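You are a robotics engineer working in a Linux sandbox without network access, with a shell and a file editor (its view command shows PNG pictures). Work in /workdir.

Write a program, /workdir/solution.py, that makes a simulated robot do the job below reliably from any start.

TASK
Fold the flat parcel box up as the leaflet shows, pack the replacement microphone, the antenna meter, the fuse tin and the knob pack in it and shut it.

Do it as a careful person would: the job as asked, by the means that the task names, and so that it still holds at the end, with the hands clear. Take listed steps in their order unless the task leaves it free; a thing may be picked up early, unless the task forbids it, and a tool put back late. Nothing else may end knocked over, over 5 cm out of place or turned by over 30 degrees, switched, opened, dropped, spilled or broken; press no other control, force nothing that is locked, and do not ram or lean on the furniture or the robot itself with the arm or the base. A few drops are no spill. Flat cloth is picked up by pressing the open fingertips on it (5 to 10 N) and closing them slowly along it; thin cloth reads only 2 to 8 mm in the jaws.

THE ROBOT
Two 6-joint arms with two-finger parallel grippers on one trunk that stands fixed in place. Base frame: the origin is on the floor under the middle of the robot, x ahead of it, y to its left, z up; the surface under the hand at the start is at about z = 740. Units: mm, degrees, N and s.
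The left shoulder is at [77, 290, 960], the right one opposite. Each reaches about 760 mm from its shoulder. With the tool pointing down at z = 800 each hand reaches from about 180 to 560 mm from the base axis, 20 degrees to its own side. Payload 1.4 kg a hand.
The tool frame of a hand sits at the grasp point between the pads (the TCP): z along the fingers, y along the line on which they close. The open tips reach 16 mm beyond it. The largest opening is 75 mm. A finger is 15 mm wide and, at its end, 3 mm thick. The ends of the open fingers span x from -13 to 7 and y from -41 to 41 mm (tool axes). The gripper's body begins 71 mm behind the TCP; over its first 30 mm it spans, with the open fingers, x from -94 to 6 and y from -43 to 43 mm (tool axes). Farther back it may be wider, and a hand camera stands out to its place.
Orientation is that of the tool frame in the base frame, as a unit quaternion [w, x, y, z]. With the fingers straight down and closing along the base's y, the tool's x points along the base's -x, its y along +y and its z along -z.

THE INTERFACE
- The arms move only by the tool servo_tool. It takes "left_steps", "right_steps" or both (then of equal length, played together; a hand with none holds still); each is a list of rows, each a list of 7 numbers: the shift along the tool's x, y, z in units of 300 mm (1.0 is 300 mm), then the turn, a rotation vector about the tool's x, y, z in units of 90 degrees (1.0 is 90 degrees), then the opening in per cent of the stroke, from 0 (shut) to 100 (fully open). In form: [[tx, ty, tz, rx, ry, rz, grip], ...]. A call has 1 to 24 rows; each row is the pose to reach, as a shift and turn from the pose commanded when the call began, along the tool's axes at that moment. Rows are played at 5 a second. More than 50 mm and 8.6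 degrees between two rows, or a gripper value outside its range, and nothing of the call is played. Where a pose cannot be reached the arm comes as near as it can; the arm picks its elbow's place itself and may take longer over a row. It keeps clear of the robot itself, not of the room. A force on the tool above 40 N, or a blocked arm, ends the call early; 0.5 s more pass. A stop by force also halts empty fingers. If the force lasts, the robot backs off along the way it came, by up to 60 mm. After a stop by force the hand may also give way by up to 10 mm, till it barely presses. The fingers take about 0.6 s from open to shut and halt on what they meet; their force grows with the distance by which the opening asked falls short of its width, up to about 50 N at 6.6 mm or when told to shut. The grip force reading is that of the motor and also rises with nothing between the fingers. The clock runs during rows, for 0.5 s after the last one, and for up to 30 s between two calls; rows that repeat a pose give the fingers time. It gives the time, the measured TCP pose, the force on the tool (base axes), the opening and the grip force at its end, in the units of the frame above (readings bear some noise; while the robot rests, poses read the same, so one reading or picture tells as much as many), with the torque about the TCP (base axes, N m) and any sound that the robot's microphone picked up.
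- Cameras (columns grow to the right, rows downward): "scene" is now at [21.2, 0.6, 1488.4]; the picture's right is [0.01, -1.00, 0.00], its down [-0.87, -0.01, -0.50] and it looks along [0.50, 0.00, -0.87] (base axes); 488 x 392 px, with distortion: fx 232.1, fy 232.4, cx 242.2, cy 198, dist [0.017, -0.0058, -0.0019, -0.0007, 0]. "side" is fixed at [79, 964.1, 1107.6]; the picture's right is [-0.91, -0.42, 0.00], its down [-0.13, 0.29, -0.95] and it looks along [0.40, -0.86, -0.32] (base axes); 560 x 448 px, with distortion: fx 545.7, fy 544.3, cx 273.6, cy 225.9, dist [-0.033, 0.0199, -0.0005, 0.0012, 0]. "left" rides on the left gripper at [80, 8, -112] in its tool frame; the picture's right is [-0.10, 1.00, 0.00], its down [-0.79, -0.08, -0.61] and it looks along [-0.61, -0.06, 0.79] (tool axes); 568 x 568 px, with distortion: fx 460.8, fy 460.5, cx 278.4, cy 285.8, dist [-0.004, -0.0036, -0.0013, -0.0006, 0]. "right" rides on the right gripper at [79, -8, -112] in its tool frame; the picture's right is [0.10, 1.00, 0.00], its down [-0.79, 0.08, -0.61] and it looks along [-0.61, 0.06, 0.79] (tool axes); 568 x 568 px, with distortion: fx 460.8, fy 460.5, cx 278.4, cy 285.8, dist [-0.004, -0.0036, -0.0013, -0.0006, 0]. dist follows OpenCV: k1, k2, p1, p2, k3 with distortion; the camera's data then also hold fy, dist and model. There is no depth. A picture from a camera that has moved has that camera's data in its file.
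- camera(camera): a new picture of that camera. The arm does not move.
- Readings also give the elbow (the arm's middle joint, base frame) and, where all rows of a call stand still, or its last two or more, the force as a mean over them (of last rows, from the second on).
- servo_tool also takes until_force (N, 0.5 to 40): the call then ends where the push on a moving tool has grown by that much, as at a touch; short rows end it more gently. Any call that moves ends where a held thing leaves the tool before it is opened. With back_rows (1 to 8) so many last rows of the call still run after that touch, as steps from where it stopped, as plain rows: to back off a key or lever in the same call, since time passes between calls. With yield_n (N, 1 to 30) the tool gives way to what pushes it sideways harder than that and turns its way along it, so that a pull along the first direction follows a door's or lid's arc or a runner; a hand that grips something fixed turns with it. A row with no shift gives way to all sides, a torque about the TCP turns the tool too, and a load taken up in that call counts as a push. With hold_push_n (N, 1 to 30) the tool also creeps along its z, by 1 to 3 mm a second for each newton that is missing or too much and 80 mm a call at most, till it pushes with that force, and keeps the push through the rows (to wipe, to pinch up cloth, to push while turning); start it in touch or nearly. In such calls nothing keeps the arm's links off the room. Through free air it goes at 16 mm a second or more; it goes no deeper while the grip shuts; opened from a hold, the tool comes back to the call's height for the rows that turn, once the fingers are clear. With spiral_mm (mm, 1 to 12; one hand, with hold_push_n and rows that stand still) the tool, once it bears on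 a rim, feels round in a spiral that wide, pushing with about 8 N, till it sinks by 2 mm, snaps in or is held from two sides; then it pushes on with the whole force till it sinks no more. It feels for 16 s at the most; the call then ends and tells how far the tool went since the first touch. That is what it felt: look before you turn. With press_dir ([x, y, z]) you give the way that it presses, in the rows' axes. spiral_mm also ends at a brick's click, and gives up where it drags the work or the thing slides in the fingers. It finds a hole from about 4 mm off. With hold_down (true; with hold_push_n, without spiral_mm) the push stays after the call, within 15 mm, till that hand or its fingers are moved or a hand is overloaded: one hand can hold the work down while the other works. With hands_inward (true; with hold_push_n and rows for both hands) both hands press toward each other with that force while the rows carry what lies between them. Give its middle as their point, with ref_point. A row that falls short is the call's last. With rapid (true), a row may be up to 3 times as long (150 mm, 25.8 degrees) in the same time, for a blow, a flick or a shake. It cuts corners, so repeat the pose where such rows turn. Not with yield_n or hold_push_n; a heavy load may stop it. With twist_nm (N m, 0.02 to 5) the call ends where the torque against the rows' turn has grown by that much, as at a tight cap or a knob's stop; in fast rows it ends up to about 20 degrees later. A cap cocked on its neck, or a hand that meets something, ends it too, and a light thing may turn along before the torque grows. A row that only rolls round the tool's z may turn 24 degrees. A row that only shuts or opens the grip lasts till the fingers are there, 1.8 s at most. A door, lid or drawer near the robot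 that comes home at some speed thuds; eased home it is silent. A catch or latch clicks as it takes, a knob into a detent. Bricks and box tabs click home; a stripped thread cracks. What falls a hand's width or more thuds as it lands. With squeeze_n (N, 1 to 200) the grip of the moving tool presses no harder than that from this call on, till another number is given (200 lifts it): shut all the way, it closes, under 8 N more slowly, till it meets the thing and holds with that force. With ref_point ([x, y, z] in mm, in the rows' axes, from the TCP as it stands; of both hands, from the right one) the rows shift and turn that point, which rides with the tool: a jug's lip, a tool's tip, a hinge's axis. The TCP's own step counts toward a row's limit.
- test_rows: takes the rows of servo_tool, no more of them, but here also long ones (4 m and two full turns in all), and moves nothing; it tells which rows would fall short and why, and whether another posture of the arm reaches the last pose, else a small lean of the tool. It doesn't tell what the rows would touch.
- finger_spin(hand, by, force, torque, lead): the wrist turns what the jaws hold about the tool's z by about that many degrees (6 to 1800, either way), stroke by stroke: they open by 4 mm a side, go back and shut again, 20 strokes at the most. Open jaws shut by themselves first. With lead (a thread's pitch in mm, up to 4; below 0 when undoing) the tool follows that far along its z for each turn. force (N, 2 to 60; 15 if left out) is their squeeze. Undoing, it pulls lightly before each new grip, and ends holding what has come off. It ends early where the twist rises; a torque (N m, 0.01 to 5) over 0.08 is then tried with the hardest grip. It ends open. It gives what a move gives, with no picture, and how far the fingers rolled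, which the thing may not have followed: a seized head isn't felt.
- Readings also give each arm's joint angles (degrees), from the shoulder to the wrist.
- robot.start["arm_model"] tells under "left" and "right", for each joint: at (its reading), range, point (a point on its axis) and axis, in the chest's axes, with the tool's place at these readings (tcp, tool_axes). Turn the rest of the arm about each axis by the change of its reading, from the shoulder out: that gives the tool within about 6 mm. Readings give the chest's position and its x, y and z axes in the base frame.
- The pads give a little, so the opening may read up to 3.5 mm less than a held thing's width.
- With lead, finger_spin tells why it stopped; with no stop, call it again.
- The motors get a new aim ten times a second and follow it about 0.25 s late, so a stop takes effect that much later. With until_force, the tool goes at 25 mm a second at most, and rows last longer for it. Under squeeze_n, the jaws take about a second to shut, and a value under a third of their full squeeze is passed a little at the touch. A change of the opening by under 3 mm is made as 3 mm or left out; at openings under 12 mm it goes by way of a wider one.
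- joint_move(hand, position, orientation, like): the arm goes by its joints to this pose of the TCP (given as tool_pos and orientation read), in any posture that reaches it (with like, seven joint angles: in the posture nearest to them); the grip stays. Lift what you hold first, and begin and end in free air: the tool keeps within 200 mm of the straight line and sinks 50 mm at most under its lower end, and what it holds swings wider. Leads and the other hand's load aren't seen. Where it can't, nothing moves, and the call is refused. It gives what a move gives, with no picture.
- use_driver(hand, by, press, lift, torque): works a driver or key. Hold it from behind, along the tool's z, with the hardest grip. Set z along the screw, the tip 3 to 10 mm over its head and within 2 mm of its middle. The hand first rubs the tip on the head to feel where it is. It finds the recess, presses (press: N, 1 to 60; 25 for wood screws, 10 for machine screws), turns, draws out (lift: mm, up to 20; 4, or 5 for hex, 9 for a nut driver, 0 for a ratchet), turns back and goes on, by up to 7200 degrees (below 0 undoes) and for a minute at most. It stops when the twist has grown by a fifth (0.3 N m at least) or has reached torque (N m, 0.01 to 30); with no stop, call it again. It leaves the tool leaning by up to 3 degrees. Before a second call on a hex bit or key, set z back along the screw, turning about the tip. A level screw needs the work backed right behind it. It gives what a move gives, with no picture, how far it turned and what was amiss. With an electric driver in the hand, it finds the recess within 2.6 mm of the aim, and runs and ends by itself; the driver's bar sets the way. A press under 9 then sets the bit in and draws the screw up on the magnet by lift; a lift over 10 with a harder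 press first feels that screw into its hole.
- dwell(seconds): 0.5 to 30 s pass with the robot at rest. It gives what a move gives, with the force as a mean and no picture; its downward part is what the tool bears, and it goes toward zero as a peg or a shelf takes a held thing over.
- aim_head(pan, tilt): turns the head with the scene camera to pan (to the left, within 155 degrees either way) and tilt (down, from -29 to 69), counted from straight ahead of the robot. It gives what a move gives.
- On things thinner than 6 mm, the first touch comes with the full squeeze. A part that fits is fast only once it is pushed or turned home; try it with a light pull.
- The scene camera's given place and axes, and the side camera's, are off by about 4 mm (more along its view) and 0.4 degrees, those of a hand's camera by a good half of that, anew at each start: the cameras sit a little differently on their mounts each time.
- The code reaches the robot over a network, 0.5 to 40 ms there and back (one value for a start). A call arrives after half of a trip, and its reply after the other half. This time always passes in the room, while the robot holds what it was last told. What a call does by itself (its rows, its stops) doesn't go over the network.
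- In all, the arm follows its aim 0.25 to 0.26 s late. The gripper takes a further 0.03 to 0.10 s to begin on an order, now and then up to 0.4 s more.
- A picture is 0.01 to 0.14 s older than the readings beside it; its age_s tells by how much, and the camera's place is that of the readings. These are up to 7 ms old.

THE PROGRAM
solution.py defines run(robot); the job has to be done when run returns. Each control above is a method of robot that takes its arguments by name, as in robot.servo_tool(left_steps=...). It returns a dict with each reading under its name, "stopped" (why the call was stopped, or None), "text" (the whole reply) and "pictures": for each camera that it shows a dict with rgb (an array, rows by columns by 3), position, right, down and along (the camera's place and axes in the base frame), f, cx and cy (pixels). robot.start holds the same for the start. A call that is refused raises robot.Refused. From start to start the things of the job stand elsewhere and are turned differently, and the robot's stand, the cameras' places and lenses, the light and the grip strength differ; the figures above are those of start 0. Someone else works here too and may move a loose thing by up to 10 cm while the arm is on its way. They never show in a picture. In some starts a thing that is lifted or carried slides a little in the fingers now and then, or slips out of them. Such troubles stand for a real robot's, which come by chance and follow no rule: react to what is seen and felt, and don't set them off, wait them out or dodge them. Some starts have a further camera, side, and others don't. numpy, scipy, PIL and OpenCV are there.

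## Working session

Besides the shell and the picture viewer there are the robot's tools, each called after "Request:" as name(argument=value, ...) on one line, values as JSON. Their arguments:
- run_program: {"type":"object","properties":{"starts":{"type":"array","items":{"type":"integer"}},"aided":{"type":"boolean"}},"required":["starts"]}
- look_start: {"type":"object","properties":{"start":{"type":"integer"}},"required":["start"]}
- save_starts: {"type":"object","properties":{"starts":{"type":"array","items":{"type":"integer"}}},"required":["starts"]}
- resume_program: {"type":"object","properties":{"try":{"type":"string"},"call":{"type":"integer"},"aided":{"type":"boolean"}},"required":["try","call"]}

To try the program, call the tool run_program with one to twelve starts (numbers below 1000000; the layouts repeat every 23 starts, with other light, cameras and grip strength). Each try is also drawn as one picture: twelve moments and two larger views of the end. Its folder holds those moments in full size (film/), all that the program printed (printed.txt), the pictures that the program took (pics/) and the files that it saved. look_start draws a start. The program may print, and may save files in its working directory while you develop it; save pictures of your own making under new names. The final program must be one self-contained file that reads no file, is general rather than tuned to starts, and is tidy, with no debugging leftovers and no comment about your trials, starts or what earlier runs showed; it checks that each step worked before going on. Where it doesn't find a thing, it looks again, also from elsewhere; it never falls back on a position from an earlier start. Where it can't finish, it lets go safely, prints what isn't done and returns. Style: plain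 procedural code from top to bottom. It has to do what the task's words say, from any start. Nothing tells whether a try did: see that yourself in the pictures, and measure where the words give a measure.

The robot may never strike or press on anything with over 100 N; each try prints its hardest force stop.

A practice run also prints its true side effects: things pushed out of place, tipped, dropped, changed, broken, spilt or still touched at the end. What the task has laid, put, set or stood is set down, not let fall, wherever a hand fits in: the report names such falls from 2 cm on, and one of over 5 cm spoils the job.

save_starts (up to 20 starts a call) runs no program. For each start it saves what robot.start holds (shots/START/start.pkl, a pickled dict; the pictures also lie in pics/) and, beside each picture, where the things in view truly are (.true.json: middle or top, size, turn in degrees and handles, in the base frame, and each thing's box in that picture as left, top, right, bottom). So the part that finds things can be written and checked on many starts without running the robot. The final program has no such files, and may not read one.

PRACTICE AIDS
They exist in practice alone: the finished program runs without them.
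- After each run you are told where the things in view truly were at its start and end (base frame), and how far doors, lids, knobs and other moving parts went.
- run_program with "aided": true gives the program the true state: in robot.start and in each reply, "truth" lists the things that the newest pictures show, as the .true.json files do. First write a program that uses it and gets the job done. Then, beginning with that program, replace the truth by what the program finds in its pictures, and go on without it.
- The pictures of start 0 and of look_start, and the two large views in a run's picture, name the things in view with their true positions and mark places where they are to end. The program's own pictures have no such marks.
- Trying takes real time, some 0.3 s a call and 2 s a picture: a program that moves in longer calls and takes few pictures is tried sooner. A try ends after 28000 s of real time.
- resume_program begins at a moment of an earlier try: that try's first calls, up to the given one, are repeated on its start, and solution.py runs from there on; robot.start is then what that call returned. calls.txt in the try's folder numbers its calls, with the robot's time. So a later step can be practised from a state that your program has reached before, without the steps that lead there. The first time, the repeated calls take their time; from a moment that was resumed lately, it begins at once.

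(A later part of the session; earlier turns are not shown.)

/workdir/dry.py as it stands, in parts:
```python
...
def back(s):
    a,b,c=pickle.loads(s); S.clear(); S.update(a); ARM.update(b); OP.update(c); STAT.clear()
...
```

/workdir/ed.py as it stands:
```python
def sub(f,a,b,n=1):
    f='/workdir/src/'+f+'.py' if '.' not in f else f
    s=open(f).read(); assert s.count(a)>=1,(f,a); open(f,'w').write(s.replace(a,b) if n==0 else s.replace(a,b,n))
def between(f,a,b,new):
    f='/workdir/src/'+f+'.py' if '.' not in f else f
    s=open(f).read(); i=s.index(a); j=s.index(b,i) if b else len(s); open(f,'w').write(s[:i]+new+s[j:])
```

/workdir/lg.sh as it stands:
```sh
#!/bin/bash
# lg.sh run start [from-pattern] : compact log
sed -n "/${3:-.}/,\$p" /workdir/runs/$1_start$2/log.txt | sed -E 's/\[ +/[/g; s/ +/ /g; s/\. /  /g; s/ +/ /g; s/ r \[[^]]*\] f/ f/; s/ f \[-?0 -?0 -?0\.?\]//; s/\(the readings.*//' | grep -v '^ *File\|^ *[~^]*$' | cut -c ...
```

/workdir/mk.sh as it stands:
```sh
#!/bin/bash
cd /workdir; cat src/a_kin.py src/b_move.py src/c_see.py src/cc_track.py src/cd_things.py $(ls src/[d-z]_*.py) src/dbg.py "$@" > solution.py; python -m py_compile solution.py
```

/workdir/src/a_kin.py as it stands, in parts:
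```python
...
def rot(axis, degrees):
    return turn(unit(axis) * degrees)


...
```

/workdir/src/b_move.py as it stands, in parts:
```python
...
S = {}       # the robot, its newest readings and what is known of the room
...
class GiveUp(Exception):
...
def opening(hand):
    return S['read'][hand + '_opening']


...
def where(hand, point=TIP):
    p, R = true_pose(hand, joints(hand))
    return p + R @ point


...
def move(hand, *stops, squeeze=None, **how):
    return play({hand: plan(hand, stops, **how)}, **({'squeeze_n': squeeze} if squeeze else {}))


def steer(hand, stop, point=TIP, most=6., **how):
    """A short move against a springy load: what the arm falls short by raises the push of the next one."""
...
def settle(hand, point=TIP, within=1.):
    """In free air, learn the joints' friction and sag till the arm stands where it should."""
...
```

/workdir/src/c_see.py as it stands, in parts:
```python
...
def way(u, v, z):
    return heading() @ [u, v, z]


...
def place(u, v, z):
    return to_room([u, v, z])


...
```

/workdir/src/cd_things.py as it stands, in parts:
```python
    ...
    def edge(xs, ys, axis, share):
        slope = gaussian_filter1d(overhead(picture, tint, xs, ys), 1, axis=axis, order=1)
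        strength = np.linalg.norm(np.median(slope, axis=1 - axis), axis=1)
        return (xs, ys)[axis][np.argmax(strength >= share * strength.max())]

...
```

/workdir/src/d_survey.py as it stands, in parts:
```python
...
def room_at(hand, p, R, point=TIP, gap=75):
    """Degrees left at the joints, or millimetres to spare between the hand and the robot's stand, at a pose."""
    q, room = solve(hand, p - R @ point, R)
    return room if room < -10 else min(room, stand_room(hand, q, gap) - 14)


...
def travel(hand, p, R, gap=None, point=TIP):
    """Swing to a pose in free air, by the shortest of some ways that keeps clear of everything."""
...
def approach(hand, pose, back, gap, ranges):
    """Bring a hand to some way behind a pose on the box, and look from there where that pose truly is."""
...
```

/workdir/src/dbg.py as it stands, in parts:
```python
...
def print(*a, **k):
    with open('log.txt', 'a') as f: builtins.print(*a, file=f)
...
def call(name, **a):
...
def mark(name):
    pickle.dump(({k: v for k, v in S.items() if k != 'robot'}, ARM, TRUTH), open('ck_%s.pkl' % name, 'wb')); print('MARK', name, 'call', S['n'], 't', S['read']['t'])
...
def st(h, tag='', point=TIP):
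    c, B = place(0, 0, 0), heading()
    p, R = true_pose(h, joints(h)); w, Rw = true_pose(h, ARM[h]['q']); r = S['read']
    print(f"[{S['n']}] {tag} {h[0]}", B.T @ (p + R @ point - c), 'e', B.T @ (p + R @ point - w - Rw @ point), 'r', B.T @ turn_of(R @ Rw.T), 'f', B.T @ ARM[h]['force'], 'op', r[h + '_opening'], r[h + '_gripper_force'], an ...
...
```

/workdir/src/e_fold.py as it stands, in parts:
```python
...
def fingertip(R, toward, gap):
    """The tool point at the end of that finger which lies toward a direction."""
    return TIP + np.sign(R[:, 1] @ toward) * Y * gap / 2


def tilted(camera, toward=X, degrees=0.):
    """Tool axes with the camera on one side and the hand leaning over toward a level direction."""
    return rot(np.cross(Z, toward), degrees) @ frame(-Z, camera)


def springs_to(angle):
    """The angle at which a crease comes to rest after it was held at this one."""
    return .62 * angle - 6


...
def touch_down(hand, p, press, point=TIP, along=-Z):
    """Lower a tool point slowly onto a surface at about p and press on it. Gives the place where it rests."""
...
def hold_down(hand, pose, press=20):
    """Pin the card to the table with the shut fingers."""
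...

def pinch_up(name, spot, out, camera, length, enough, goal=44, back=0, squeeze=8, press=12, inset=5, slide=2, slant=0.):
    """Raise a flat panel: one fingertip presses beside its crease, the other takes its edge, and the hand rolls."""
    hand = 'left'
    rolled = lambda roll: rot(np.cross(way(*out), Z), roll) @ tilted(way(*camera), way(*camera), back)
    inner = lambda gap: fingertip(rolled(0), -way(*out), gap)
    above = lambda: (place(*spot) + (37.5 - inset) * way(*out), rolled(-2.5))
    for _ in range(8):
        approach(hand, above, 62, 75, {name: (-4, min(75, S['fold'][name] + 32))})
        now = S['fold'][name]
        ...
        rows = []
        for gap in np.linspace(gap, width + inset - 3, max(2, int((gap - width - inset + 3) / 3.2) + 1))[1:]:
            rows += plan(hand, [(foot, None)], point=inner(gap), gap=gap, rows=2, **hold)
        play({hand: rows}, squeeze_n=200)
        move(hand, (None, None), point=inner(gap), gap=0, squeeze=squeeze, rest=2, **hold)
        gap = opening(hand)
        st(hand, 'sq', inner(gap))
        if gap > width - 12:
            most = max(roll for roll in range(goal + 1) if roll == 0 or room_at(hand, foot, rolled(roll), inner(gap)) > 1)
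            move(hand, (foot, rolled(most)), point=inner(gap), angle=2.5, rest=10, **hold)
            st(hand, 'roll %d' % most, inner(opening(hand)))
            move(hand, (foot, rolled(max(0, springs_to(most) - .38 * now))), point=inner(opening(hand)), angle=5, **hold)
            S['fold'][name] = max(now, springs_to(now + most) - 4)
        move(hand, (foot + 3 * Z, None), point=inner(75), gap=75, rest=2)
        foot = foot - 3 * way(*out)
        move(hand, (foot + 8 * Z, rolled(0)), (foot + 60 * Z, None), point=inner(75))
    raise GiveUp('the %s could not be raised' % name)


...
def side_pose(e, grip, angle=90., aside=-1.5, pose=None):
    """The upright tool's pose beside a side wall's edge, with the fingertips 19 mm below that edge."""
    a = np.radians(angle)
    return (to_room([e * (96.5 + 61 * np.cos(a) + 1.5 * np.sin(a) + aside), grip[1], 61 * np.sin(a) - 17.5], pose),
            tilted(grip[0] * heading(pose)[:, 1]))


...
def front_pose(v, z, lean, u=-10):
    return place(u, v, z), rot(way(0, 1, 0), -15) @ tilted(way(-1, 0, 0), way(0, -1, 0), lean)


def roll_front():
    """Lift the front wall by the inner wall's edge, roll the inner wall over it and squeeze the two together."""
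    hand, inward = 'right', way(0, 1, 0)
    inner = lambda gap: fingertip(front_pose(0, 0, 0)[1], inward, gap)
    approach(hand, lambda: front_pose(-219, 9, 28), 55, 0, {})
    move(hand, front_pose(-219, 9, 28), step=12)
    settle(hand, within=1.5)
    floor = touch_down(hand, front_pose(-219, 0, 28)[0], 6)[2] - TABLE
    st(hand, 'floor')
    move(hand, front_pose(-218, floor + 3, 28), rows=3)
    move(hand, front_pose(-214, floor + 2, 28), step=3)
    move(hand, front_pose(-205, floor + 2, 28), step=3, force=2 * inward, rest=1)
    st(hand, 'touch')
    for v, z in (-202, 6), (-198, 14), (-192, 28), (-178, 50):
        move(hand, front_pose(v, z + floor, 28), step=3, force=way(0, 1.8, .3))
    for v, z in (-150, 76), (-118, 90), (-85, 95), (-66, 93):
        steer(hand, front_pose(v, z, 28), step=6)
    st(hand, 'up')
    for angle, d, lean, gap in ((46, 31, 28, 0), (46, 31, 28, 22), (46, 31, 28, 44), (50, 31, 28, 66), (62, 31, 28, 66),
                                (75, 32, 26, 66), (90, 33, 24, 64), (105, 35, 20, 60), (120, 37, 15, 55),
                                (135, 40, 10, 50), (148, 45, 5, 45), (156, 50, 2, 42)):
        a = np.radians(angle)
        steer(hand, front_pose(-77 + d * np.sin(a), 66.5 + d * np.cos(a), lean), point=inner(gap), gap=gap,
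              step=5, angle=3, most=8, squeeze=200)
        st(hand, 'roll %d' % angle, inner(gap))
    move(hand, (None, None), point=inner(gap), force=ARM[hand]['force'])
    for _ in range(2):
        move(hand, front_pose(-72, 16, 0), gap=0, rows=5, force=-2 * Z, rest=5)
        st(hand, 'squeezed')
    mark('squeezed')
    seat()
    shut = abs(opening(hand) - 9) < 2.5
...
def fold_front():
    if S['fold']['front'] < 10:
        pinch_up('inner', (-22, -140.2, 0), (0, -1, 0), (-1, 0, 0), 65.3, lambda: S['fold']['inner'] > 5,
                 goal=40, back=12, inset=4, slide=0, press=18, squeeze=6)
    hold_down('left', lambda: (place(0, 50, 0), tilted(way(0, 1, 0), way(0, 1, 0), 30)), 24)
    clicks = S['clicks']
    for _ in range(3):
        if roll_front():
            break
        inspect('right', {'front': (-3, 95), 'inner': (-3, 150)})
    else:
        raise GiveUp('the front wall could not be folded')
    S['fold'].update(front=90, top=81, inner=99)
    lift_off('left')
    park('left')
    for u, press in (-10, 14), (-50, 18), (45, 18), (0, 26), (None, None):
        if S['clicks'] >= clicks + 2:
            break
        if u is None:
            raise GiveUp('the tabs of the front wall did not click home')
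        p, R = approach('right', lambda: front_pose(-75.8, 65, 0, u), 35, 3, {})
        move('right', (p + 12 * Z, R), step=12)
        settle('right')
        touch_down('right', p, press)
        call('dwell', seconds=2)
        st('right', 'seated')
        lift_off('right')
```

```bash
cd /workdir && python - <<'E'
from ed import *
sub('e_fold',"def roll_front():",'''def pinch_front():
    """Raise the inner wall's edge. The fingers start wide open at that edge, so that the front wall's top crease gives."""
    hand = 'left'
    rolled = lambda roll: rot(way(-1, 0, 0), roll) @ tilted(way(-1, 0, 0), way(-1, 0, 0), 12)
    outer, inner = (lambda gap, v=v: fingertip(rolled(0), way(0, v, 0), gap) for v in (-1, 1))
    for _ in range(6):
        approach(hand, lambda: (place(-22, -175, 0), rolled(-7)), 62, 75, {'inner': (-4, S['fold']['inner'] + 35)})
        if S['fold']['inner'] > 7:
            return
        move(hand, (place(-22, -213, 14), rolled(-7)), point=outer(75), step=15)
        settle(hand, outer(75))
        p = touch_down(hand, place(-22, -213, 0), 3, outer(75))
        st(hand, 'floor', outer(75))
        move(hand, (p + way(0, 12, 0), None), point=outer(75), step=2, force=way(0, 1, -2))
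        move(hand, (where(hand, outer(75)), rolled(-2)), point=outer(75), angle=2, force=-2 * Z)
        st(hand, 'edge', outer(75))
        foot, hold = where(hand, inner(75)), dict(force=-18 * Z)
        move(hand, (foot, None), point=inner(75), rows=5, **hold)
        st(hand, 'press', inner(75))
        move(hand, (foot, None), point=inner(73), gap=0, squeeze=6, rest=3, **hold)
        gap = opening(hand)
        st(hand, 'sq', inner(gap))
        if gap > 66:
            roll_up(foot, rolled, inner, 40, 0, hold)
        move(hand, (foot + 3 * Z, None), point=inner(75), gap=75, rest=2)
        move(hand, (foot + 8 * Z, rolled(0)), (foot + 60 * Z, None), point=inner(75))
    raise GiveUp('the inner wall could not be raised')


def roll_front():''')
sub('e_fold',"""            most = max(roll for roll in range(goal + 1) if roll == 0 or room_at(hand, foot, rolled(roll), inner(gap)) > 1)
            move(hand, (foot, rolled(most)), point=inner(gap), angle=2.5, rest=10, **hold)
            st(hand, 'roll %d' % most, inner(opening(hand)))
            move(hand, (foot, rolled(max(0, springs_to(most) - .38 * now))), point=inner(opening(hand)), angle=5, **hold)
            S['fold'][name] = max(now, springs_to(now + most) - 4)
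""","""            S['fold'][name] = max(now, roll_up(foot, rolled, inner, goal, now, hold))
""")
sub('e_fold',"def pinch_up(",'''def roll_up(foot, rolled, inner, goal, now, hold):
    """Roll the pinching left hand about its pressing fingertip and back. Gives the panel's likely angle."""
    hand, point = 'left', inner(opening('left'))
    most = max(roll for roll in range(goal + 1) if roll == 0 or room_at(hand, foot, rolled(roll), point) > 1)
    move(hand, (foot, rolled(most)), point=point, angle=2.5, rest=10, **hold)
    st(hand, 'roll %d' % most, inner(opening(hand)))
    move(hand, (foot, rolled(max(0, springs_to(most) - .38 * now))), point=inner(opening(hand)), angle=5, **hold)
    return springs_to(now + most) - 4


def pinch_up(''')
between('e_fold',"    if S['fold']['front'] < 10:","    hold_down('left'","    pinch_front()\n")
E
python -c "
import numpy as np
print(np.cross([0,-1,0],[0,0,1]))"
cat > x_seat.py <<'E'
def seat():
    hand = 'right'
    for squeeze in (7,):
        p = where(hand)
        move(hand, (p, None), gap=0, squeeze=squeeze, rest=3); st(hand, 'light %d' % squeeze)
        move(hand, (p - 8 * Z, None), force=-12 * Z, rows=4, rest=1); st(hand, 'push')
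    move(hand, (where(hand), None), rows=3); st(hand, 'eased')
UNTIL = 'fold_lid'
E
./mk.sh x_seat.py
```

```text
[-1  0  0]
```

Request:
resume_program(try="042_start9", call=371, aided=true)

```text
start 9: the program ran to its end; ended at 868 s after 195 calls; force stops 0; side effects: none; picture: runs/044_start9/film.png
truly, at the start (base frame, mm): flat parcel box middle [395.0, 96.0, 741.0], turned 1.0 degrees; replacement microphone middle [210.0, -207.0, 752.0], turned -85.0 degrees; flat parcel box inside top [395.0, 98.0, 743.0], turned 1.0 degrees; antenna meter middle [361.0, -182.0, 751.0], turned -97.0 degrees; fuse tin middle [390.0, -312.0, 749.0], turned -36.0 degrees; knob pack middle [468.0, -173.0, 750.0], turned 159.0 degrees; flat parcel box left front ear middle [270.0, -12.0, 741.0], turned to -0.0 degrees (shut 90.0, open 0.0); flat parcel box left side middle [268.0, 93.0, 741.0], turned to 0.0 degrees (shut 90.0, open 0.0); flat parcel box front wall middle [398.0, -14.0, 741.0], turned to -0.0 degrees (shut 90.0, open 0.0); flat parcel box wall top middle [398.0, -48.0, 741.0], turned to -0.0 degrees (shut 90.0, open 0.0); flat parcel box left back ear middle [265.0, 198.0, 741.0], turned to 0.0 degrees (shut 90.0, open 0.0); flat parcel box inner wall middle [399.0, -81.0, 741.0], turned to -0.0 degrees (shut 90.0, open 0.0); flat parcel box back wall middle [392.0, 206.0, 741.0], turned to -0.0 degrees (shut 90.0, open 0.0); flat parcel box right front ear middle [524.0, -6.0, 741.0], turned to -0.0 degrees (shut 90.0, open 0.0); flat parcel box right side middle [522.0, 99.0, 741.0], turned to -0.0 degrees (shut 90.0, open 0.0); flat parcel box left lid wing middle [275.0, 311.0, 741.0], turned to 0.0 degrees (shut 90.0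, open 0.0)
truly, at the end (base frame, mm): flat parcel box middle [395.0, 166.0, 742.0], turned -2.0 degrees; replacement microphone middle [210.0, -207.0, 752.0], turned -85.0 degrees; flat parcel box inside top [395.0, 168.0, 743.0], turned -2.0 degrees; antenna meter middle [361.0, -182.0, 751.0], turned -97.0 degrees; fuse tin middle [390.0, -312.0, 749.0], turned -36.0 degrees; knob pack middle [468.0, -173.0, 750.0], turned 159.0 degrees; flat parcel box inner wall middle [390.0, 28.0, 790.0], turned to 59.8 degrees (shut 90.0, open 0.0); flat parcel box front wall middle [391.0, 57.0, 749.0], turned to 13.7 degrees (shut 90.0, open 0.0); flat parcel box left front ear middle [323.0, 91.0, 774.0], turned to 87.3 degrees (shut 90.0, open 0.0); flat parcel box wall top middle [390.0, 25.0, 758.0], turned to 26.8 degrees (shut 90.0, open 0.0); flat parcel box right front ear middle [464.0, 81.0, 775.0], turned to 77.5 degrees (shut 90.0, open 0.0); flat parcel box left side middle [296.0, 169.0, 772.0], turned to 85.6 degrees (shut 90.0, open 0.0); flat parcel box right side middle [495.0, 162.0, 772.0], turned to 82.5 degrees (shut 90.0, open 0.0); flat parcel box left back ear middle [328.0, 246.0, 774.0], turned to 86.8 degrees (shut 90.0, open 0.0); flat parcel box right back ear middle [469.0, 240.0, 776.0], turned to 87.1 degrees (shut 90.0, open 0.0); flat parcel box back wall middle [399.0, 276.0, 742.0], turned to -0.1 degrees (shut 90.0, open 0.0)
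truly, parts that move: flat parcel box left front ear turns from 90 (shut) to 0 (open) degrees: -0 at the start, -0 to 100.5 on the way, 87.3 at the end; flat parcel box left side turns from 90 (shut) to 0 (open) degrees: 0 at the start, 0 to 89.5 on the way, 85.6 at the end; flat parcel box front wall turns from 90 (shut) to 0 (open) degrees: -0 at the start, -1 to 90.5 on the way, 13.7 at the end; flat parcel box wall top turns from 90 (shut) to 0 (open) degrees: -0 at the start, -0.3 to 60.2 on the way, 26.8 at the end; flat parcel box left back ear turns from 90 (shut) to 0 (open) degrees: 0 at the start, 0 to 87.5 on the way, 86.8 at the end; flat parcel box inner wall turns from 90 (shut) to 0 (open) degrees: -0 at the start, -0 to 128.3 on the way, 59.8 at the end; flat parcel box back wall turns from 90 (shut) to 0 (open) degrees: -0 at the start, -2 to 0.3 on the way, -0.1 at the end; flat parcel box right front ear turns from 90 (shut) to 0 (open) degrees: -0 at the start, -0 to 97.3 on the way, 77.5 at the end
FAILED in fold_front: GiveUp('the tabs of the front wall did not click home') t 867.7 calls 566
```

```bash
cd /workdir; ./lg.sh 044 9 | head -60
```

```text
resumed /workdir/runs/043_start9/ck_fold_front.pkl
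MARK fold_front call 371 t 602.4
 look 375 left moved [1.5 -0.8 0.1] share 0.77 n 118 err [-3.5 -2.6 -0.2] inner 0/1 u1.8 s0.8
[381] floor l [-22.9 -212.1 0.8] e [-0.9 0.9 -0 ] f [0 0 -3.] op 74.6 0.0 LBE=87 LFE=87 LS=85 RBE=87 RFE=87 RS=86 box [394, 174, 742] 0 0 
[383] edge l [-22.4 -209.7 1.4] e [-0.3 -0.2 0 ] f [0 0 -2.] op 74.6 0.2 box [394, 174, 742] 0 0 
[384] press l [-24.5 -135.1 0.7] e [-1.9 -0.3 -3.6] f [0 0 -18.] op 74.6 0.1 box [394, 174, 742] 0 0 
[385] sq l [-24.4 -135.7 1 ] e [-1.8 0.8 -3.2] f [0 0 -18.] op 69.3 5.8 box [394, 174, 742] 0 0 
[387] roll 40 l [-29.6 -142.9 3.3] e [-7 18.3 -23.2] f [0 0 -18.] op 0.0 5.1 IW=2 box [394, 174, 742] 0 0 
 look 393 left moved [-0.2 0.8 -0.3] share 0.73 n 112 err [-3.8 -3.2 -0.5] inner 2/2 u1.9 s0.9
[398] floor l [-24.7 -211 0.3] e [-2.7 2 -0.8] f [0 0 -3.] op 74.9 0.1 box [394, 175, 742] 0 0 
[400] edge l [-23.7 -210.1 1.5] e [-0.8 -0.7 -0.1] f [0 0 -2.] op 74.9 0.0 box [394, 175, 741] 0 0 
[401] press l [-26.3 -135.5 0.6] e [-2.4 -0.4 -3.3] f [0 0 -18.] op 74.9 0.1 box [394, 175, 742] 0 0 
[402] sq l [-25.7 -136.5 1.2] e [-1.8 -1.3 -2.7] f [0 0 -18.] op 72.9 6.0 box [394, 175, 742] 0 0 
[404] roll 40 l [-30.9 -138 3.5] e [-7 25 -23.9] f [0 0 -18.] op 0.0 11.5 IW=4 LFE=92 box [394, 175, 742] 0 0 
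 look 412 left moved [0.2 5.5 0 ] share 0.69 n 103 err [-4.2 -2.7 -0.3] inner 4/4 u1.9 s0.8
[419] floor l [-24.6 -210.4 0.6] e [-2.6 2.6 0 ] f [0 0 -3.] op 74.9 0.1 LFE=87 box [394, 180, 742] 0 0 
[421] edge l [-25.2 -210 1.6] e [-0.7 -0.3 -0.2] f [0 0 -2.] op 74.9 0.1 box [394, 180, 742] 0 0 
[422] press l [-27.1 -135 0.8] e [-2.1 0.1 -3.4] f [0 0 -18.] op 74.9 0.0 box [394, 180, 742] 0 0 
[423] sq l [-26.3 -135.7 1.4] e [-1.3 -0.6 -2.8] f [0 0 -18.] op 72.9 5.8 box [394, 180, 742] 0 0 
[425] roll 40 l [-31.8 -136 2.7] e [-6.7 4.1 -5.8] f [0 0 -18.] op 59.7 7.2 IW=34 LFE=96 WT=11 box [394, 182, 742] 0 0 
 look 431 left moved [0.7 3.7 -0 ] share 0.58 n 91 err [-3.4 -1.8 -0.2] inner 14/15 u1.8 s0.6
 look 436 left moved [-4.4 -1 0.3] share 0.77 n 153 err [-7.9 -2.8 0.1]
[441] hold l [-5.8 54.1 0.9] e [-5.8 4.1 -2.4] f [0 0 -24.] op 0.0 18.3 IW=14? LFE=87 WT=0? box [394, 183, 741] 0 0 
 look 446 right moved [1.5 2.2 0.2] share 0.75 n 138 err [-6.3 -0.7 0.4]
[452] floor r [-12.8 -219.8 -0.5] e [-2.8 -0.8 -0.8] f [0 0 -6.] op 0.0 34.3 box [394, 183, 741] 0 0 
[455] touch r [-7.3 -203.4 5.7] e [2.7 1.6 3.4] f [0 2 0.] op 0.0 34.9 IW=13 box [394, 183, 741] 0 0 
[463] up r [-13.1 -62.8 95.9] e [-3.1 3.2 2.9] f [0.2 1.7 -1.2] op 0.0 35.3 FW=88 IW=28 LFE=89 RFE=89 WT=9 box [394, 183, 741] 0 0 
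[464] roll 46 r [-13.3 -55.8 91.5] e [-3.3 -1.1 3.5] f [0.7 2.4 -2.1] op 0.0 35.3 FW=90 IW=33 WT=12 box [394, 183, 741] 0 0 
[465] roll 46 r [-12.1 -47.4 92.1] e [-2.1 7.3 4.1] f [0.9 1.6 -2.2] op 22.1 0.7 IW=40 WT=15 box [394, 183, 741] 0 0 
[466] roll 46 r [-10.1 -45 93.7] e [-0.1 9.7 5.6] f [0.8 0.3 -2 ] op 44.2 0.8 LFE=90 RFE=90 box [394, 183, 741] 0 0 
[467] roll 50 r [-5.6 -45.6 93.9] e [4.4 7.7 7.4] f [0.5 -0.5 -2.2] op 66.3 1.1 box [394, 183, 741] 0 0 
[468] roll 62 r [-6.8 -45.4 90.5] e [3.2 4.2 9.4] f [0.5 -0.3 -3.1] op 66.3 1.0 IW=41 box [394, 183, 741] 0 0 
[469] roll 75 r [-6.6 -41.4 83.1] e [3.4 4.7 8.3] f [0.5 -0.3 -3.9] op 66.3 1.2 IW=51 WT=17 box [394, 183, 741] 0 0 
[470] roll 90 r [-6.6 -39.3 72.7] e [3.4 4.7 6.2] f [0.3 -0.6 -4.2] op 63.4 0.5 IW=67 box [394, 183, 741] 0 0 
[471] roll 105 r [-7.1 -40.4 60.8] e [2.9 2.8 3.4] f [0.1 -0.7 -4.4] op 59.7 1.2 IW=87 RFE=89 box [394, 183, 741] 0 0 
[472] roll 120 r [-7.3 -46.6 47.7] e [2.7 -1.6 -0.3] f [-0.1 -0.6 -4.4] op 54.8 0.6 IW=109 box [394, 183, 741] 0 0 ROOM 37
[473] roll 135 r [-8.7 -46.5 38.1] e [1.3 2.2 -0.1] f [-0.3 -0.9 -4.1] op 50.2 1.2 IW=121 LFE=89 WT=15 box [394, 183, 741] 0 0 ROOM 34
[474] roll 148 r [-10.4 -46.8 29.9] e [-0.4 6.3 1.6] f [-0.2 -1.5 -4 ] op 45.2 1.5 IW=128 box [394, 183, 741] 0 0 ROOM 31
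[475] roll 156 r [-10 -47.9 26.6] e [0 8.8 5.8] f [-0.1 -2 -4.5] op 42.6 1.4 WT=17 box [394, 183, 741] 0 0 ROOM 33
[477] squeezed r [-9.1 -74.4 23.2] e [0.9 -2.4 7.2] f [0 0 -2.] op 8.2 49.2 IW=122 LS=87 WT=57 box [394, 183, 741] 0 0 ROOM 27
[478] squeezed r [-9.1 -74.4 23.2] e [0.9 -2.4 7.2] f [0 0 -2.] op 8.2 49.5 box [394, 183, 741] 0 0 ROOM 27
MARK squeezed call 478 t 757.5
[479] light 7 r [-7.7 -74 25.4] e [1.4 0.4 2.2] op 8.9 8.9 IW=120 WT=58 box [394, 183, 741] 0 0 ROOM 31
[480] push r [-10.7 -74.4 15.9] e [-1.7 -0 0.7] f [0 0 -12.] op 9.2 10.9 WT=59 box [394, 183, 741] 0 0 ROOM 29
[481] eased r [-8.1 -74.8 19 ] e [2.6 -0.4 3 ] op 8.9 9.1 box [394, 183, 741] 0 0 ROOM 29
 look 491 right moved [1.7 2.6 -0 ] share 0.49 n 57 err [-4.7 1.9 0.3]
 look 491 right moved [2.8 4.1 -0.3] share 0.49 n 58 err [-3.6 3.4 0.1]
 look 496 right moved [2 2.5 -0.5] share 0.66 n 260 err [-4.4 1.9 -0.2]
[506] seated r [-12.7 -67.1 62.1] e [-2.7 8.7 -3.6] f [0 0 -14.] op 2.6 0.3 FW=57 IW=83 LFE=100 LS=89 RFE=96 RS=89 WT=35 box [394, 183, 741] 0 0 ROOM 29
 look 512 right moved [0.6 1.5 -0.1] share 0.62 n 95 err [-3.8 3.4 -0.3]
[522] seated r [-52.9 -66.5 62.4] e [-2.9 9.3 -5.6] f [0 0 -18.] op 2.6 0.0 box [394, 183, 741] 0 0 
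 look 531 right moved [2.6 1.5 0.1] share 0.47 n 45 err [-1.2 4.9 -0.3]
 look 531 right moved [3.3 11.1 0.2] share 0.58 n 53 err [-0.5 14.5 -0.1]
[541] seated r [18.5 -101.5 0.8] e [-26.5 -25.7 -41.1] f [0 0 -18.] op 2.3 0.0 BW=-1 FW=29 IW=70 LFE=87 LS=85 RFE=77 RS=85 WT=31 box [395, 166, 743] -2 1 
 look 550 right moved [1.6 -0.8 -0.3] share 0.25 n 29 err [0.7 30.7 1 ]
 look 550 right moved [0.8 -29 -1.1] share 0.61 n 104 err [-0.1 2.5 0.2]
 look 554 right moved [-1.3 -1 -0.2] share 0.68 n 78 err [-1.4 1.6 -0 ]
[562] seated r [-23 -103.5 -1.9] e [-23 -27.7 -34.5] f [0 0 -26.] op 2.6 0.0 FW=1 IW=59 RS=82 WT=26 box [395, 166, 743] -2 1 
Traceback (most recent call last):
```

```bash
cd /workdir && python - <<'E'
from ed import *
between('e_fold',"def pinch_front():","    st(hand, 'up')",'''def lift_front():
    """With the box held down, press one pad against the inner wall's edge and lift the whole front by it."""
    hand = 'right'
    pad = fingertip(front_pose(0, 0, 0)[1], way(0, -1, 0), 40)
    ray = lambda angle: way(0, -np.cos(np.radians(angle)), np.sin(np.radians(angle)))
    for _ in range(5):
        approach(hand, lambda: front_pose(-194, 10, 12), 55, 40, {'front': (-3, 45)})
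        if S['fold']['front'] > 6:
            return
        move(hand, front_pose(-213, 12, 12), point=pad, step=12)
        settle(hand, pad)
        p = touch_down(hand, front_pose(-213, 0, 12)[0], 4, pad)
        st(hand, 'floor', pad)
        move(hand, (p + way(0, 8, 0), None), point=pad, step=2, force=way(0, 1.5, -4))
        move(hand, (None, None), point=pad, force=way(0, 7, -4), rows=5)
        st(hand, 'edge', pad)
        hinge = p + way(0, 134, 0)
        for angle in 0, 3, 8, 16, 26, 36:
            move(hand, (hinge + 126 * ray(angle), front_pose(0, 0, 12 + angle / 3)[1]), point=pad, step=5, rows=2, force=-7 * ray(angle - 10))
            st(hand, 'lift %d' % angle, pad)
        call('dwell', seconds=2)
        move(hand, (hinge + 126 * ray(24), None), point=pad, step=8, force=-3 * ray(24))
        move(hand, (hinge + 150 * ray(24), None), point=pad, step=8)
        st(hand, 'left', pad)
        S['fold']['front'] = 14
    raise GiveUp('the front wall could not be raised')


def roll_front():
    """Scoop up the front wall, roll the inner wall over it and squeeze the two together."""
    hand, inward = 'right', way(0, 1, 0)
    inner = lambda gap: fingertip(front_pose(0, 0, 0)[1], inward, gap)
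    travel(hand, *front_pose(-228, 40, 28), 0)
    move(hand, front_pose(-222, 10, 28), front_pose(-200, 9, 28), step=8)
    st(hand, 'under')
    for v, z in (-192, 28), (-178, 50):
        move(hand, front_pose(v, z, 28), step=4, force=way(0, 1.2, .3))
    for v, z in (-150, 74), (-118, 86), (-90, 87), (-78, 86):
        steer(hand, front_pose(v, z, 28), step=6)
''')
sub('e_fold',"    pinch_front()\n    hold_down('left', lambda: (place(0, 50, 0), tilted(way(0, 1, 0), way(0, 1, 0), 30)), 24)\n","    hold_down('left', lambda: (place(0, 50, 0), tilted(way(0, 1, 0), way(0, 1, 0), 30)), 24)\n    lift_front()\n")
between('e_fold',"    st(hand, 'up')","        a = np.radians(angle)",'''    st(hand, 'up')
    mark('up')
    for angle, d, lean, gap in ((25, 18, 35, 0), (35, 18, 35, 0), (45, 18, 35, 0), (55, 19, 35, 0), (62, 20, 32, 0), (66, 22, 28, 0), (66, 24, 28, 22), (66, 26, 28, 44), (70, 28, 28, 66),
                                (78, 30, 26, 66), (90, 33, 24, 64), (105, 35, 20, 60), (120, 37, 15, 55),
                                (135, 40, 10, 50), (148, 45, 5, 45), (156, 50, 2, 42)):
''')
sub('e_fold',"most=8, squeeze=200","most=10, squeeze=200")
E
cat > x_seat.py <<'E'
def seat():
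    hand = 'right'
    for squeeze in (7,):
        p = where(hand)
        move(hand, (p, None), gap=0, squeeze=squeeze, rest=3); st(hand, 'light %d' % squeeze)
        move(hand, (p - 8 * Z, None), force=-12 * Z, rows=4, rest=1); st(hand, 'push')
    move(hand, (where(hand), None), rows=3); st(hand, 'eased')
    if TRUTH['wall top']['now'] < 66: raise Exception('stop')
UNTIL = 'fold_lid'
E
./mk.sh x_seat.py
```

```text
(no output)
```

Request:
resume_program(try="042_start9", call=371, aided=true)

```text
start 9: the program ran to its end; ended at 757 s after 120 calls; force stops 0; side effects: pz box is still touched; picture: runs/045_start9/film.png
truly, at the start (base frame, mm): flat parcel box middle [395.0, 96.0, 741.0], turned 1.0 degrees; replacement microphone middle [210.0, -207.0, 752.0], turned -85.0 degrees; flat parcel box inside top [395.0, 98.0, 743.0], turned 1.0 degrees; antenna meter middle [361.0, -182.0, 751.0], turned -97.0 degrees; fuse tin middle [390.0, -312.0, 749.0], turned -36.0 degrees; knob pack middle [468.0, -173.0, 750.0], turned 159.0 degrees; flat parcel box left front ear middle [270.0, -12.0, 741.0], turned to -0.0 degrees (shut 90.0, open 0.0); flat parcel box left side middle [268.0, 93.0, 741.0], turned to 0.0 degrees (shut 90.0, open 0.0); flat parcel box front wall middle [398.0, -14.0, 741.0], turned to -0.0 degrees (shut 90.0, open 0.0); flat parcel box wall top middle [398.0, -48.0, 741.0], turned to -0.0 degrees (shut 90.0, open 0.0); flat parcel box left back ear middle [265.0, 198.0, 741.0], turned to 0.0 degrees (shut 90.0, open 0.0); flat parcel box inner wall middle [399.0, -81.0, 741.0], turned to -0.0 degrees (shut 90.0, open 0.0); flat parcel box back wall middle [392.0, 206.0, 741.0], turned to -0.0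 degrees (shut 90.0, open 0.0); flat parcel box right front ear middle [524.0, -6.0, 741.0], turned to -0.0 degrees (shut 90.0, open 0.0); flat parcel box right side middle [522.0, 99.0, 741.0], turned to -0.0 degrees (shut 90.0, open 0.0); flat parcel box left lid wing middle [275.0, 311.0, 741.0], turned to 0.0 degrees (shut 90.0, open 0.0)
truly, at the end (base frame, mm): flat parcel box middle [394.0, 174.0, 741.0], turned 0.0 degrees; replacement microphone middle [210.0, -207.0, 752.0], turned -85.0 degrees; flat parcel box inside top [394.0, 175.0, 743.0], turned 0.0 degrees; antenna meter middle [361.0, -182.0, 751.0], turned -97.0 degrees; fuse tin middle [390.0, -312.0, 749.0], turned -36.0 degrees; knob pack middle [468.0, -173.0, 750.0], turned 159.0 degrees; flat parcel box back wall middle [394.0, 284.0, 741.0], turned to 0.2 degrees (shut 90.0, open 0.0); flat parcel box right back ear middle [463.0, 250.0, 774.0], turned to 87.7 degrees (shut 90.0, open 0.0); flat parcel box left back ear middle [325.0, 251.0, 774.0], turned to 87.4 degrees (shut 90.0, open 0.0); flat parcel box inner wall middle [393.0, -3.0, 742.0], turned to 0.0 degrees (shut 90.0, open 0.0); flat parcel box wall top middle [393.0, 30.0, 742.0], turned to -0.1 degrees (shut 90.0, open 0.0); flat parcel box right side middle [492.0, 174.0, 772.0], turned to 86.6 degrees (shut 90.0, open 0.0); flat parcel box left side middle [295.0, 174.0, 772.0], turned to 85.6 degrees (shut 90.0, open 0.0); flat parcel box front wall middle [394.0, 64.0, 742.0], turned to 0.0 degrees (shut 90.0, open 0.0); flat parcel box left front ear middle [324.0, 97.0, 774.0], turned to 87.4 degrees (shut 90.0, open 0.0); flat parcel box right front ear middle [463.0, 97.0, 774.0], turned to 87.4 degrees (shut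 90.0, open 0.0)
truly, parts that move: flat parcel box left front ear turns from 90 (shut) to 0 (open) degrees: -0 at the start, -0 to 87.6 on the way, 87.4 at the end; flat parcel box left side turns from 90 (shut) to 0 (open) degrees: 0 at the start, 0 to 85.8 on the way, 85.6 at the end; flat parcel box front wall turns from 90 (shut) to 0 (open) degrees: -0 at the start, -1 to 0.4 on the way, 0 at the end; flat parcel box wall top turns from 90 (shut) to 0 (open) degrees: -0 at the start, -0.1 to 0.2 on the way, -0.1 at the end; flat parcel box left back ear turns from 90 (shut) to 0 (open) degrees: 0 at the start, 0 to 87.5 on the way, 87.4 at the end; flat parcel box inner wall turns from 90 (shut) to 0 (open) degrees: -0 at the start, -0 to 0.6 on the way, 0 at the end; flat parcel box back wall turns from 90 (shut) to 0 (open) degrees: -0 at the start, -0 to 0.3 on the way, 0.2 at the end; flat parcel box right front ear turns from 90 (shut) to 0 (open) degrees: -0 at the start, -0 to 87.5 on the way, 87.4 at the end
FAILED in fold_front: GiveUp('the front wall could not be raised') t 756.6 calls 491
```

```bash
cd /workdir; ./lg.sh 045 9 | head -70
```

```text
resumed /workdir/runs/044_start9/ck_fold_front.pkl
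MARK fold_front call 371 t 602.4
 look 375 left moved [-2.9 -1.3 0.3] share 0.84 n 174 err [-7.9 -3.2 0.1]
[381] hold l [-5.5 54.1 0.6] e [-5.5 4.1 -2.8] f [0 0 -24.] op 0.0 10.8 LBE=87 LFE=87 LS=85 RBE=87 RFE=87 RS=86 box [394, 174, 741] 0 0 
 look 385 right moved [1.7 2.5 0.2] share 0.87 n 128 err [-6.2 -0.7 0.3] front 0/0 u0.8 s0.8
[392] floor r [-11.7 -213.6 0.4] e [-1.7 -0.6 -0 ] f [0 0 -4.] op 39.9 0.0 box [394, 174, 741] 0 0 
[394] edge r [-12.6 -202.7 2.9] e [-2.6 2.3 2.4] f [0 7 -4.] op 40.6 2.7 box [394, 174, 741] 0 0 
[395] lift 0 r [-11.6 -202.7 3.3] e [-1.6 2.3 2.8] f [-0 6.9 1.2] op 40.9 4.1 box [394, 174, 741] 0 0 
[396] lift 3 r [-10.3 -203.6 5 ] e [-0.3 1.2 -2 ] f [0 6.9 0.9] op 40.6 3.3 box [394, 174, 741] 0 0 
[397] lift 8 r [-2.6 -169 30.4] e [7.4 34.7 12.4] f [-0 7 0.2] op 39.9 0.0 box [394, 174, 741] 0 0 
[398] lift 16 r [-1.1 -159.4 48.9] e [8.9 40.7 13.7] f [-0 7 -0.7] op 39.9 0.1 box [394, 174, 741] 0 0 
[399] lift 26 r [-7.3 -156.9 65.9] e [2.7 35.4 10.2] f [-0 6.7 -1.9] op 39.9 0.0 box [394, 174, 741] 0 0 
[400] lift 36 r [-13.9 -156 74.4] e [-3.9 24.9 -0.1] f [0 6.3 -3.1] op 39.9 0.0 box [394, 174, 741] 0 0 
[403] left r [-10.3 -213.3 60.5] e [-0.3 2.7 -1 ] op 39.9 0.1 box [394, 174, 741] 0 0 
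 look 407 right moved [0.5 0.3 0.1] share 0.87 n 125 err [-5.7 -0.4 0.4] front 0/0 u0.8 s0.8
[412] floor r [-12.1 -214.4 0.1] e [-2.1 -1.4 0 ] f [0 0 -4.] op 39.9 0.0 box [394, 174, 741] 0 0 
[414] edge r [-11.1 -202.7 3 ] e [-1.1 2.3 3 ] f [-0 7 -4.] op 40.6 3.3 box [394, 174, 741] 0 0 
[415] lift 0 r [-10.1 -202.9 4.1] e [-0.1 2.1 4 ] f [0 6.9 1.2] op 40.9 4.5 box [394, 174, 741] 0 0 
[416] lift 3 r [-9.5 -204 5.7] e [0.5 0.8 -0.9] f [-0 6.9 0.9] op 40.6 2.8 box [394, 174, 741] 0 0 
[417] lift 8 r [-0 -164.2 33 ] e [10 39.6 15.4] f [0 7 0.2] op 39.9 0.1 box [394, 174, 741] 0 0 
[418] lift 16 r [-3.2 -159.4 48.1] e [6.8 40.7 13.3] f [0 7 -0.7] op 39.9 0.0 box [394, 174, 741] 0 0 
[419] lift 26 r [-10 -156.7 62.7] e [0 35.6 7.5] f [0 6.7 -1.9] op 39.9 0.0 box [394, 174, 741] 0 0 
[420] lift 36 r [-13.4 -153.4 75.4] e [-3.4 27.5 1.3] f [0 6.3 -3.1] op 39.9 0.1 box [394, 174, 741] 0 0 
[423] left r [-10.4 -214.4 59.6] e [-0.4 1.6 -1.4] op 39.9 0.1 box [394, 174, 741] 0 0 
 look 426 right moved [-0.9 -0.3 -0.1] share 0.89 n 131 err [-6.6 -0.7 0.3] front 0/-0 u0.8 s0.8
[432] floor r [-12 -214.9 -0 ] e [-2 -1.9 0.1] f [0 0 -4.] op 39.9 0.1 box [394, 174, 741] 0 0 
[434] edge r [-12 -202.8 3 ] e [-2 2.2 3 ] f [0 7 -4.] op 40.6 3.2 box [394, 174, 741] 0 0 
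[435] lift 0 r [-10.6 -202.1 4.1] e [-0.6 2.9 4.2] f [-0 6.9 1.2] op 40.9 3.5 box [394, 174, 741] 0 0 
[436] lift 3 r [-9.9 -203.2 5.1] e [0.1 1.6 -1.4] f [-0 6.9 0.9] op 40.6 2.9 box [394, 174, 741] 0 0 
[437] lift 8 r [-2.9 -167.3 29.1] e [7.1 36.4 11.6] f [-0 7 0.2] op 39.9 0.1 box [394, 174, 741] 0 0 
[438] lift 16 r [-1.9 -158.9 49 ] e [8.1 41.2 14.4] f [0 7 -0.7] op 39.9 0.1 box [394, 174, 741] 0 0 
[439] lift 26 r [-8.9 -156.2 64.5] e [1.1 36.1 9.3] f [-0 6.7 -1.9] op 39.9 0.1 box [394, 174, 741] 0 0 
[440] lift 36 r [-13.7 -154 76.5] e [-3.7 27 2.6] f [0 6.3 -3.1] op 39.9 0.2 box [394, 174, 741] 0 0 
[443] left r [-10.4 -213.9 59.9] e [-0.4 2.2 -1.1] op 39.9 0.1 box [394, 174, 741] 0 0 
 look 446 right moved [0.8 -0.2 -0.1] share 0.87 n 129 err [-5.8 -0.9 0.3] front -0/-0 u0.8 s0.8
[455] floor r [-13 -214.4 0.3] e [-3 -1.4 0 ] f [0 0 -4.] op 39.9 0.0 box [394, 174, 741] 0 0 
[457] edge r [-12 -202.5 3.3] e [-2 2.5 3 ] f [0 7 -4.] op 40.6 3.3 box [394, 174, 741] 0 0 
[458] lift 0 r [-11.5 -202.5 4 ] e [-1.5 2.5 3.7] f [-0 6.9 1.2] op 40.6 3.6 box [394, 174, 741] 0 0 
[459] lift 3 r [-9.9 -197.3 7.4] e [0.1 7.5 0.5] f [0 6.9 0.9] op 39.9 0.0 box [394, 174, 741] 0 0 
[460] lift 8 r [-0.3 -165.8 32.2] e [9.7 38 14.4] f [0 7 0.2] op 39.9 0.0 box [394, 174, 741] 0 0 
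[461] lift 16 r [-2.5 -158.9 48.4] e [7.5 41.2 13.4] f [-0 7 -0.7] op 39.9 0.1 box [394, 174, 741] 0 0 
[462] lift 26 r [-8.6 -155.7 64.7] e [1.4 36.5 9.2] f [-0 6.7 -1.9] op 39.9 0.0 box [394, 174, 741] 0 0 
[463] lift 36 r [-13.3 -153.1 76.6] e [-3.3 27.8 2.3] f [-0 6.3 -3.1] op 39.9 0.0 box [394, 174, 741] 0 0 
[466] left r [-10.5 -213.8 60.1] e [-0.5 2.3 -1.2] op 39.9 0.0 box [394, 174, 741] 0 0 
 look 469 right moved [-0.8 0.1 0.1] share 0.86 n 126 err [-6.6 -0.8 0.4] front -0/0 u0.8 s0.8
[478] floor r [-12.8 -214.2 -0 ] e [-2.8 -1.2 0 ] f [0 0 -4.] op 39.9 0.1 box [394, 174, 741] 0 0 
[480] edge r [-12.6 -203.2 2.6] e [-2.6 1.8 2.7] f [-0 7 -4.] op 40.6 2.5 box [394, 174, 741] 0 0 
[481] lift 0 r [-11.7 -202.5 3.7] e [-1.7 2.5 3.7] f [0 6.9 1.2] op 40.6 3.4 box [394, 174, 741] 0 0 
[482] lift 3 r [-11.6 -203.3 4 ] e [-1.6 1.5 -2.5] f [-0 6.9 0.9] op 40.6 3.0 box [394, 174, 741] 0 0 
[483] lift 8 r [-2 -166.3 30.9] e [8 37.4 13.5] f [-0 7 0.2] op 39.9 0.0 box [394, 174, 741] 0 0 
[484] lift 16 r [-2.5 -158.3 49 ] e [7.5 41.8 14.3] f [0 7 -0.7] op 39.9 0.0 box [394, 174, 741] 0 0 
[485] lift 26 r [-7.7 -156.1 64.6] e [2.3 36.1 9.4] f [-0 6.7 -1.9] op 39.9 0.1 box [394, 174, 741] 0 0 
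[486] lift 36 r [-14.6 -154.1 75 ] e [-4.6 26.8 1 ] f [-0 6.3 -3.1] op 39.9 0.1 box [394, 174, 741] 0 0 
[489] left r [-10 -213.2 60.1] e [0 2.9 -0.9] op 39.9 0.0 box [394, 174, 741] 0 0 
Traceback (most recent call last):
<run_path>.GiveUp: the front wall could not be raised
FAILED in fold_front: GiveUp('the front wall could not be raised') LBE=87 LFE=87 LS=85 RBE=87 RFE=87 RS=86 box [394, 174, 741] 0 0
```

```bash
cd /workdir && cat > x_lift.py <<'E'
def lift_front():
    hand = 'right'
    ray = lambda angle: way(0, -np.cos(np.radians(angle)), np.sin(np.radians(angle)))
    mark('pinned')
    for lean, pitch, F, down in (0, 0, 8, 6), (6, 0, 8, 6), (-1.5, 0, 11, 6), (20, 0, 8, 8), (35, 0, 8, 8), (50, 0, 8, 8):
        gap = 40 if lean < 25 else 12
        R = lambda more=0: rot(way(0, 1, 0), -pitch) @ tilted(way(-1, 0, 0), way(0, -1, 0), lean + more)
        pad = fingertip(R(), way(0, -1, 0), gap)
        print('---', lean, pitch, F)
        if lean == 0: gap = 40; lean = 4.5
        if lean < 0: lean = 3; gap = 75; pad = fingertip(R(), way(0, -1, 0), gap)
        try:
            travel(hand, place(-10, -213, 40), R(), gap, pad)
            move(hand, (place(-10, -213, 12), R()), point=pad, step=12)
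            settle(hand, pad)
            p = touch_down(hand, place(-10, -213, 0), down, pad)
            st(hand, 'floor', pad)
            move(hand, (p + way(0, 8, 0), None), point=pad, step=2, force=way(0, 1.5, -down))
            move(hand, (None, None), point=pad, force=way(0, F, -down), rows=5)
            st(hand, 'edge', pad)
            hinge = p + way(0, 134, 0)
            for angle in 0, 2, 4, 7:
                move(hand, (hinge + 126 * ray(angle), None), point=pad, step=5, rows=3, force=-F * ray(angle - 8))
                st(hand, 'lift %d' % angle, pad); print('     FW', TRUTH['front wall']['now'], TRUTH['inner wall']['now'])
            move(hand, (hinge + 150 * ray(7), None), point=pad, step=8)
        except GiveUp as e: print(e)
    raise Exception('stop')
UNTIL = 'fold_lid'
E
./mk.sh x_lift.py
```

```text
(no output)
```

Request:
resume_program(try="042_start9", call=371, aided=true)

```text
start 9: the program ran to its end; ended at 748 s after 117 calls; force stops 0; side effects: pz box is still touched; picture: runs/046_start9/film.png
truly, at the start (base frame, mm): flat parcel box middle [395.0, 96.0, 741.0], turned 1.0 degrees; replacement microphone middle [210.0, -207.0, 752.0], turned -85.0 degrees; flat parcel box inside top [395.0, 98.0, 743.0], turned 1.0 degrees; antenna meter middle [361.0, -182.0, 751.0], turned -97.0 degrees; fuse tin middle [390.0, -312.0, 749.0], turned -36.0 degrees; knob pack middle [468.0, -173.0, 750.0], turned 159.0 degrees; flat parcel box left front ear middle [270.0, -12.0, 741.0], turned to -0.0 degrees (shut 90.0, open 0.0); flat parcel box left side middle [268.0, 93.0, 741.0], turned to 0.0 degrees (shut 90.0, open 0.0); flat parcel box front wall middle [398.0, -14.0, 741.0], turned to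 -0.0 degrees (shut 90.0, open 0.0); flat parcel box wall top middle [398.0, -48.0, 741.0], turned to -0.0 degrees (shut 90.0, open 0.0); flat parcel box left back ear middle [265.0, 198.0, 741.0], turned to 0.0 degrees (shut 90.0, open 0.0); flat parcel box inner wall middle [399.0, -81.0, 741.0], turned to -0.0 degrees (shut 90.0, open 0.0); flat parcel box back wall middle [392.0, 206.0, 741.0], turned to -0.0 degrees (shut 90.0, open 0.0); flat parcel box right front ear middle [524.0, -6.0, 741.0], turned to -0.0 degrees (shut 90.0, open 0.0); flat parcel box right side middle [522.0, 99.0, 741.0], turned to -0.0 degrees (shut 90.0, open 0.0); flat parcel box left lid wing middle [275.0, 311.0, 741.0], turned to 0.0 degrees (shut 90.0, open 0.0)
truly, at the end (base frame, mm): flat parcel box middle [394.0, 174.0, 741.0], turned 0.0 degrees; replacement microphone middle [210.0, -207.0, 752.0], turned -85.0 degrees; flat parcel box inside top [394.0, 176.0, 743.0], turned 0.0 degrees; antenna meter middle [361.0, -182.0, 751.0], turned -97.0 degrees; fuse tin middle [390.0, -312.0, 749.0], turned -36.0 degrees; knob pack middle [468.0, -173.0, 750.0], turned 159.0 degrees; flat parcel box back wall middle [394.0, 284.0, 741.0], turned to 0.2 degrees (shut 90.0, open 0.0); flat parcel box inner wall middle [393.0, -3.0, 743.0], turned to 1.2 degrees (shut 90.0, open 0.0); flat parcel box right back ear middle [463.0, 251.0, 774.0], turned to 87.7 degrees (shut 90.0, open 0.0); flat parcel box left back ear middle [325.0, 252.0, 774.0], turned to 87.4 degrees (shut 90.0, open 0.0); flat parcel box wall top middle [393.0, 31.0, 742.0], turned to 1.1 degrees (shut 90.0, open 0.0); flat parcel box right side middle [492.0, 174.0, 772.0], turned to 86.6 degrees (shut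 90.0, open 0.0); flat parcel box left side middle [295.0, 175.0, 772.0], turned to 85.6 degrees (shut 90.0, open 0.0); flat parcel box front wall middle [394.0, 64.0, 742.0], turned to 0.2 degrees (shut 90.0, open 0.0); flat parcel box right front ear middle [463.0, 97.0, 774.0], turned to 87.4 degrees (shut 90.0, open 0.0); flat parcel box left front ear middle [324.0, 98.0, 774.0], turned to 87.4 degrees (shut 90.0, open 0.0)
truly, parts that move: flat parcel box left front ear turns from 90 (shut) to 0 (open) degrees: -0 at the start, -0 to 87.6 on the way, 87.4 at the end; flat parcel box left side turns from 90 (shut) to 0 (open) degrees: 0 at the start, 0 to 85.8 on the way, 85.6 at the end; flat parcel box front wall turns from 90 (shut) to 0 (open) degrees: -0 at the start, -1 to 3.6 on the way, 0.2 at the end; flat parcel box wall top turns from 90 (shut) to 0 (open) degrees: -0 at the start, -0 to 2.8 on the way, 1.1 at the end; flat parcel box left back ear turns from 90 (shut) to 0 (open) degrees: 0 at the start, 0 to 87.5 on the way, 87.4 at the end; flat parcel box inner wall turns from 90 (shut) to 0 (open) degrees: -0 at the start, -0 to 2.7 on the way, 1.2 at the end; flat parcel box back wall turns from 90 (shut) to 0 (open) degrees: -0 at the start, -0 to 0.3 on the way, 0.2 at the end; flat parcel box right front ear turns from 90 (shut) to 0 (open) degrees: -0 at the start, -0 to 87.5 on the way, 87.4 at the end
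FAILED in fold_front: Exception('stop') t 748.2 calls 488
```

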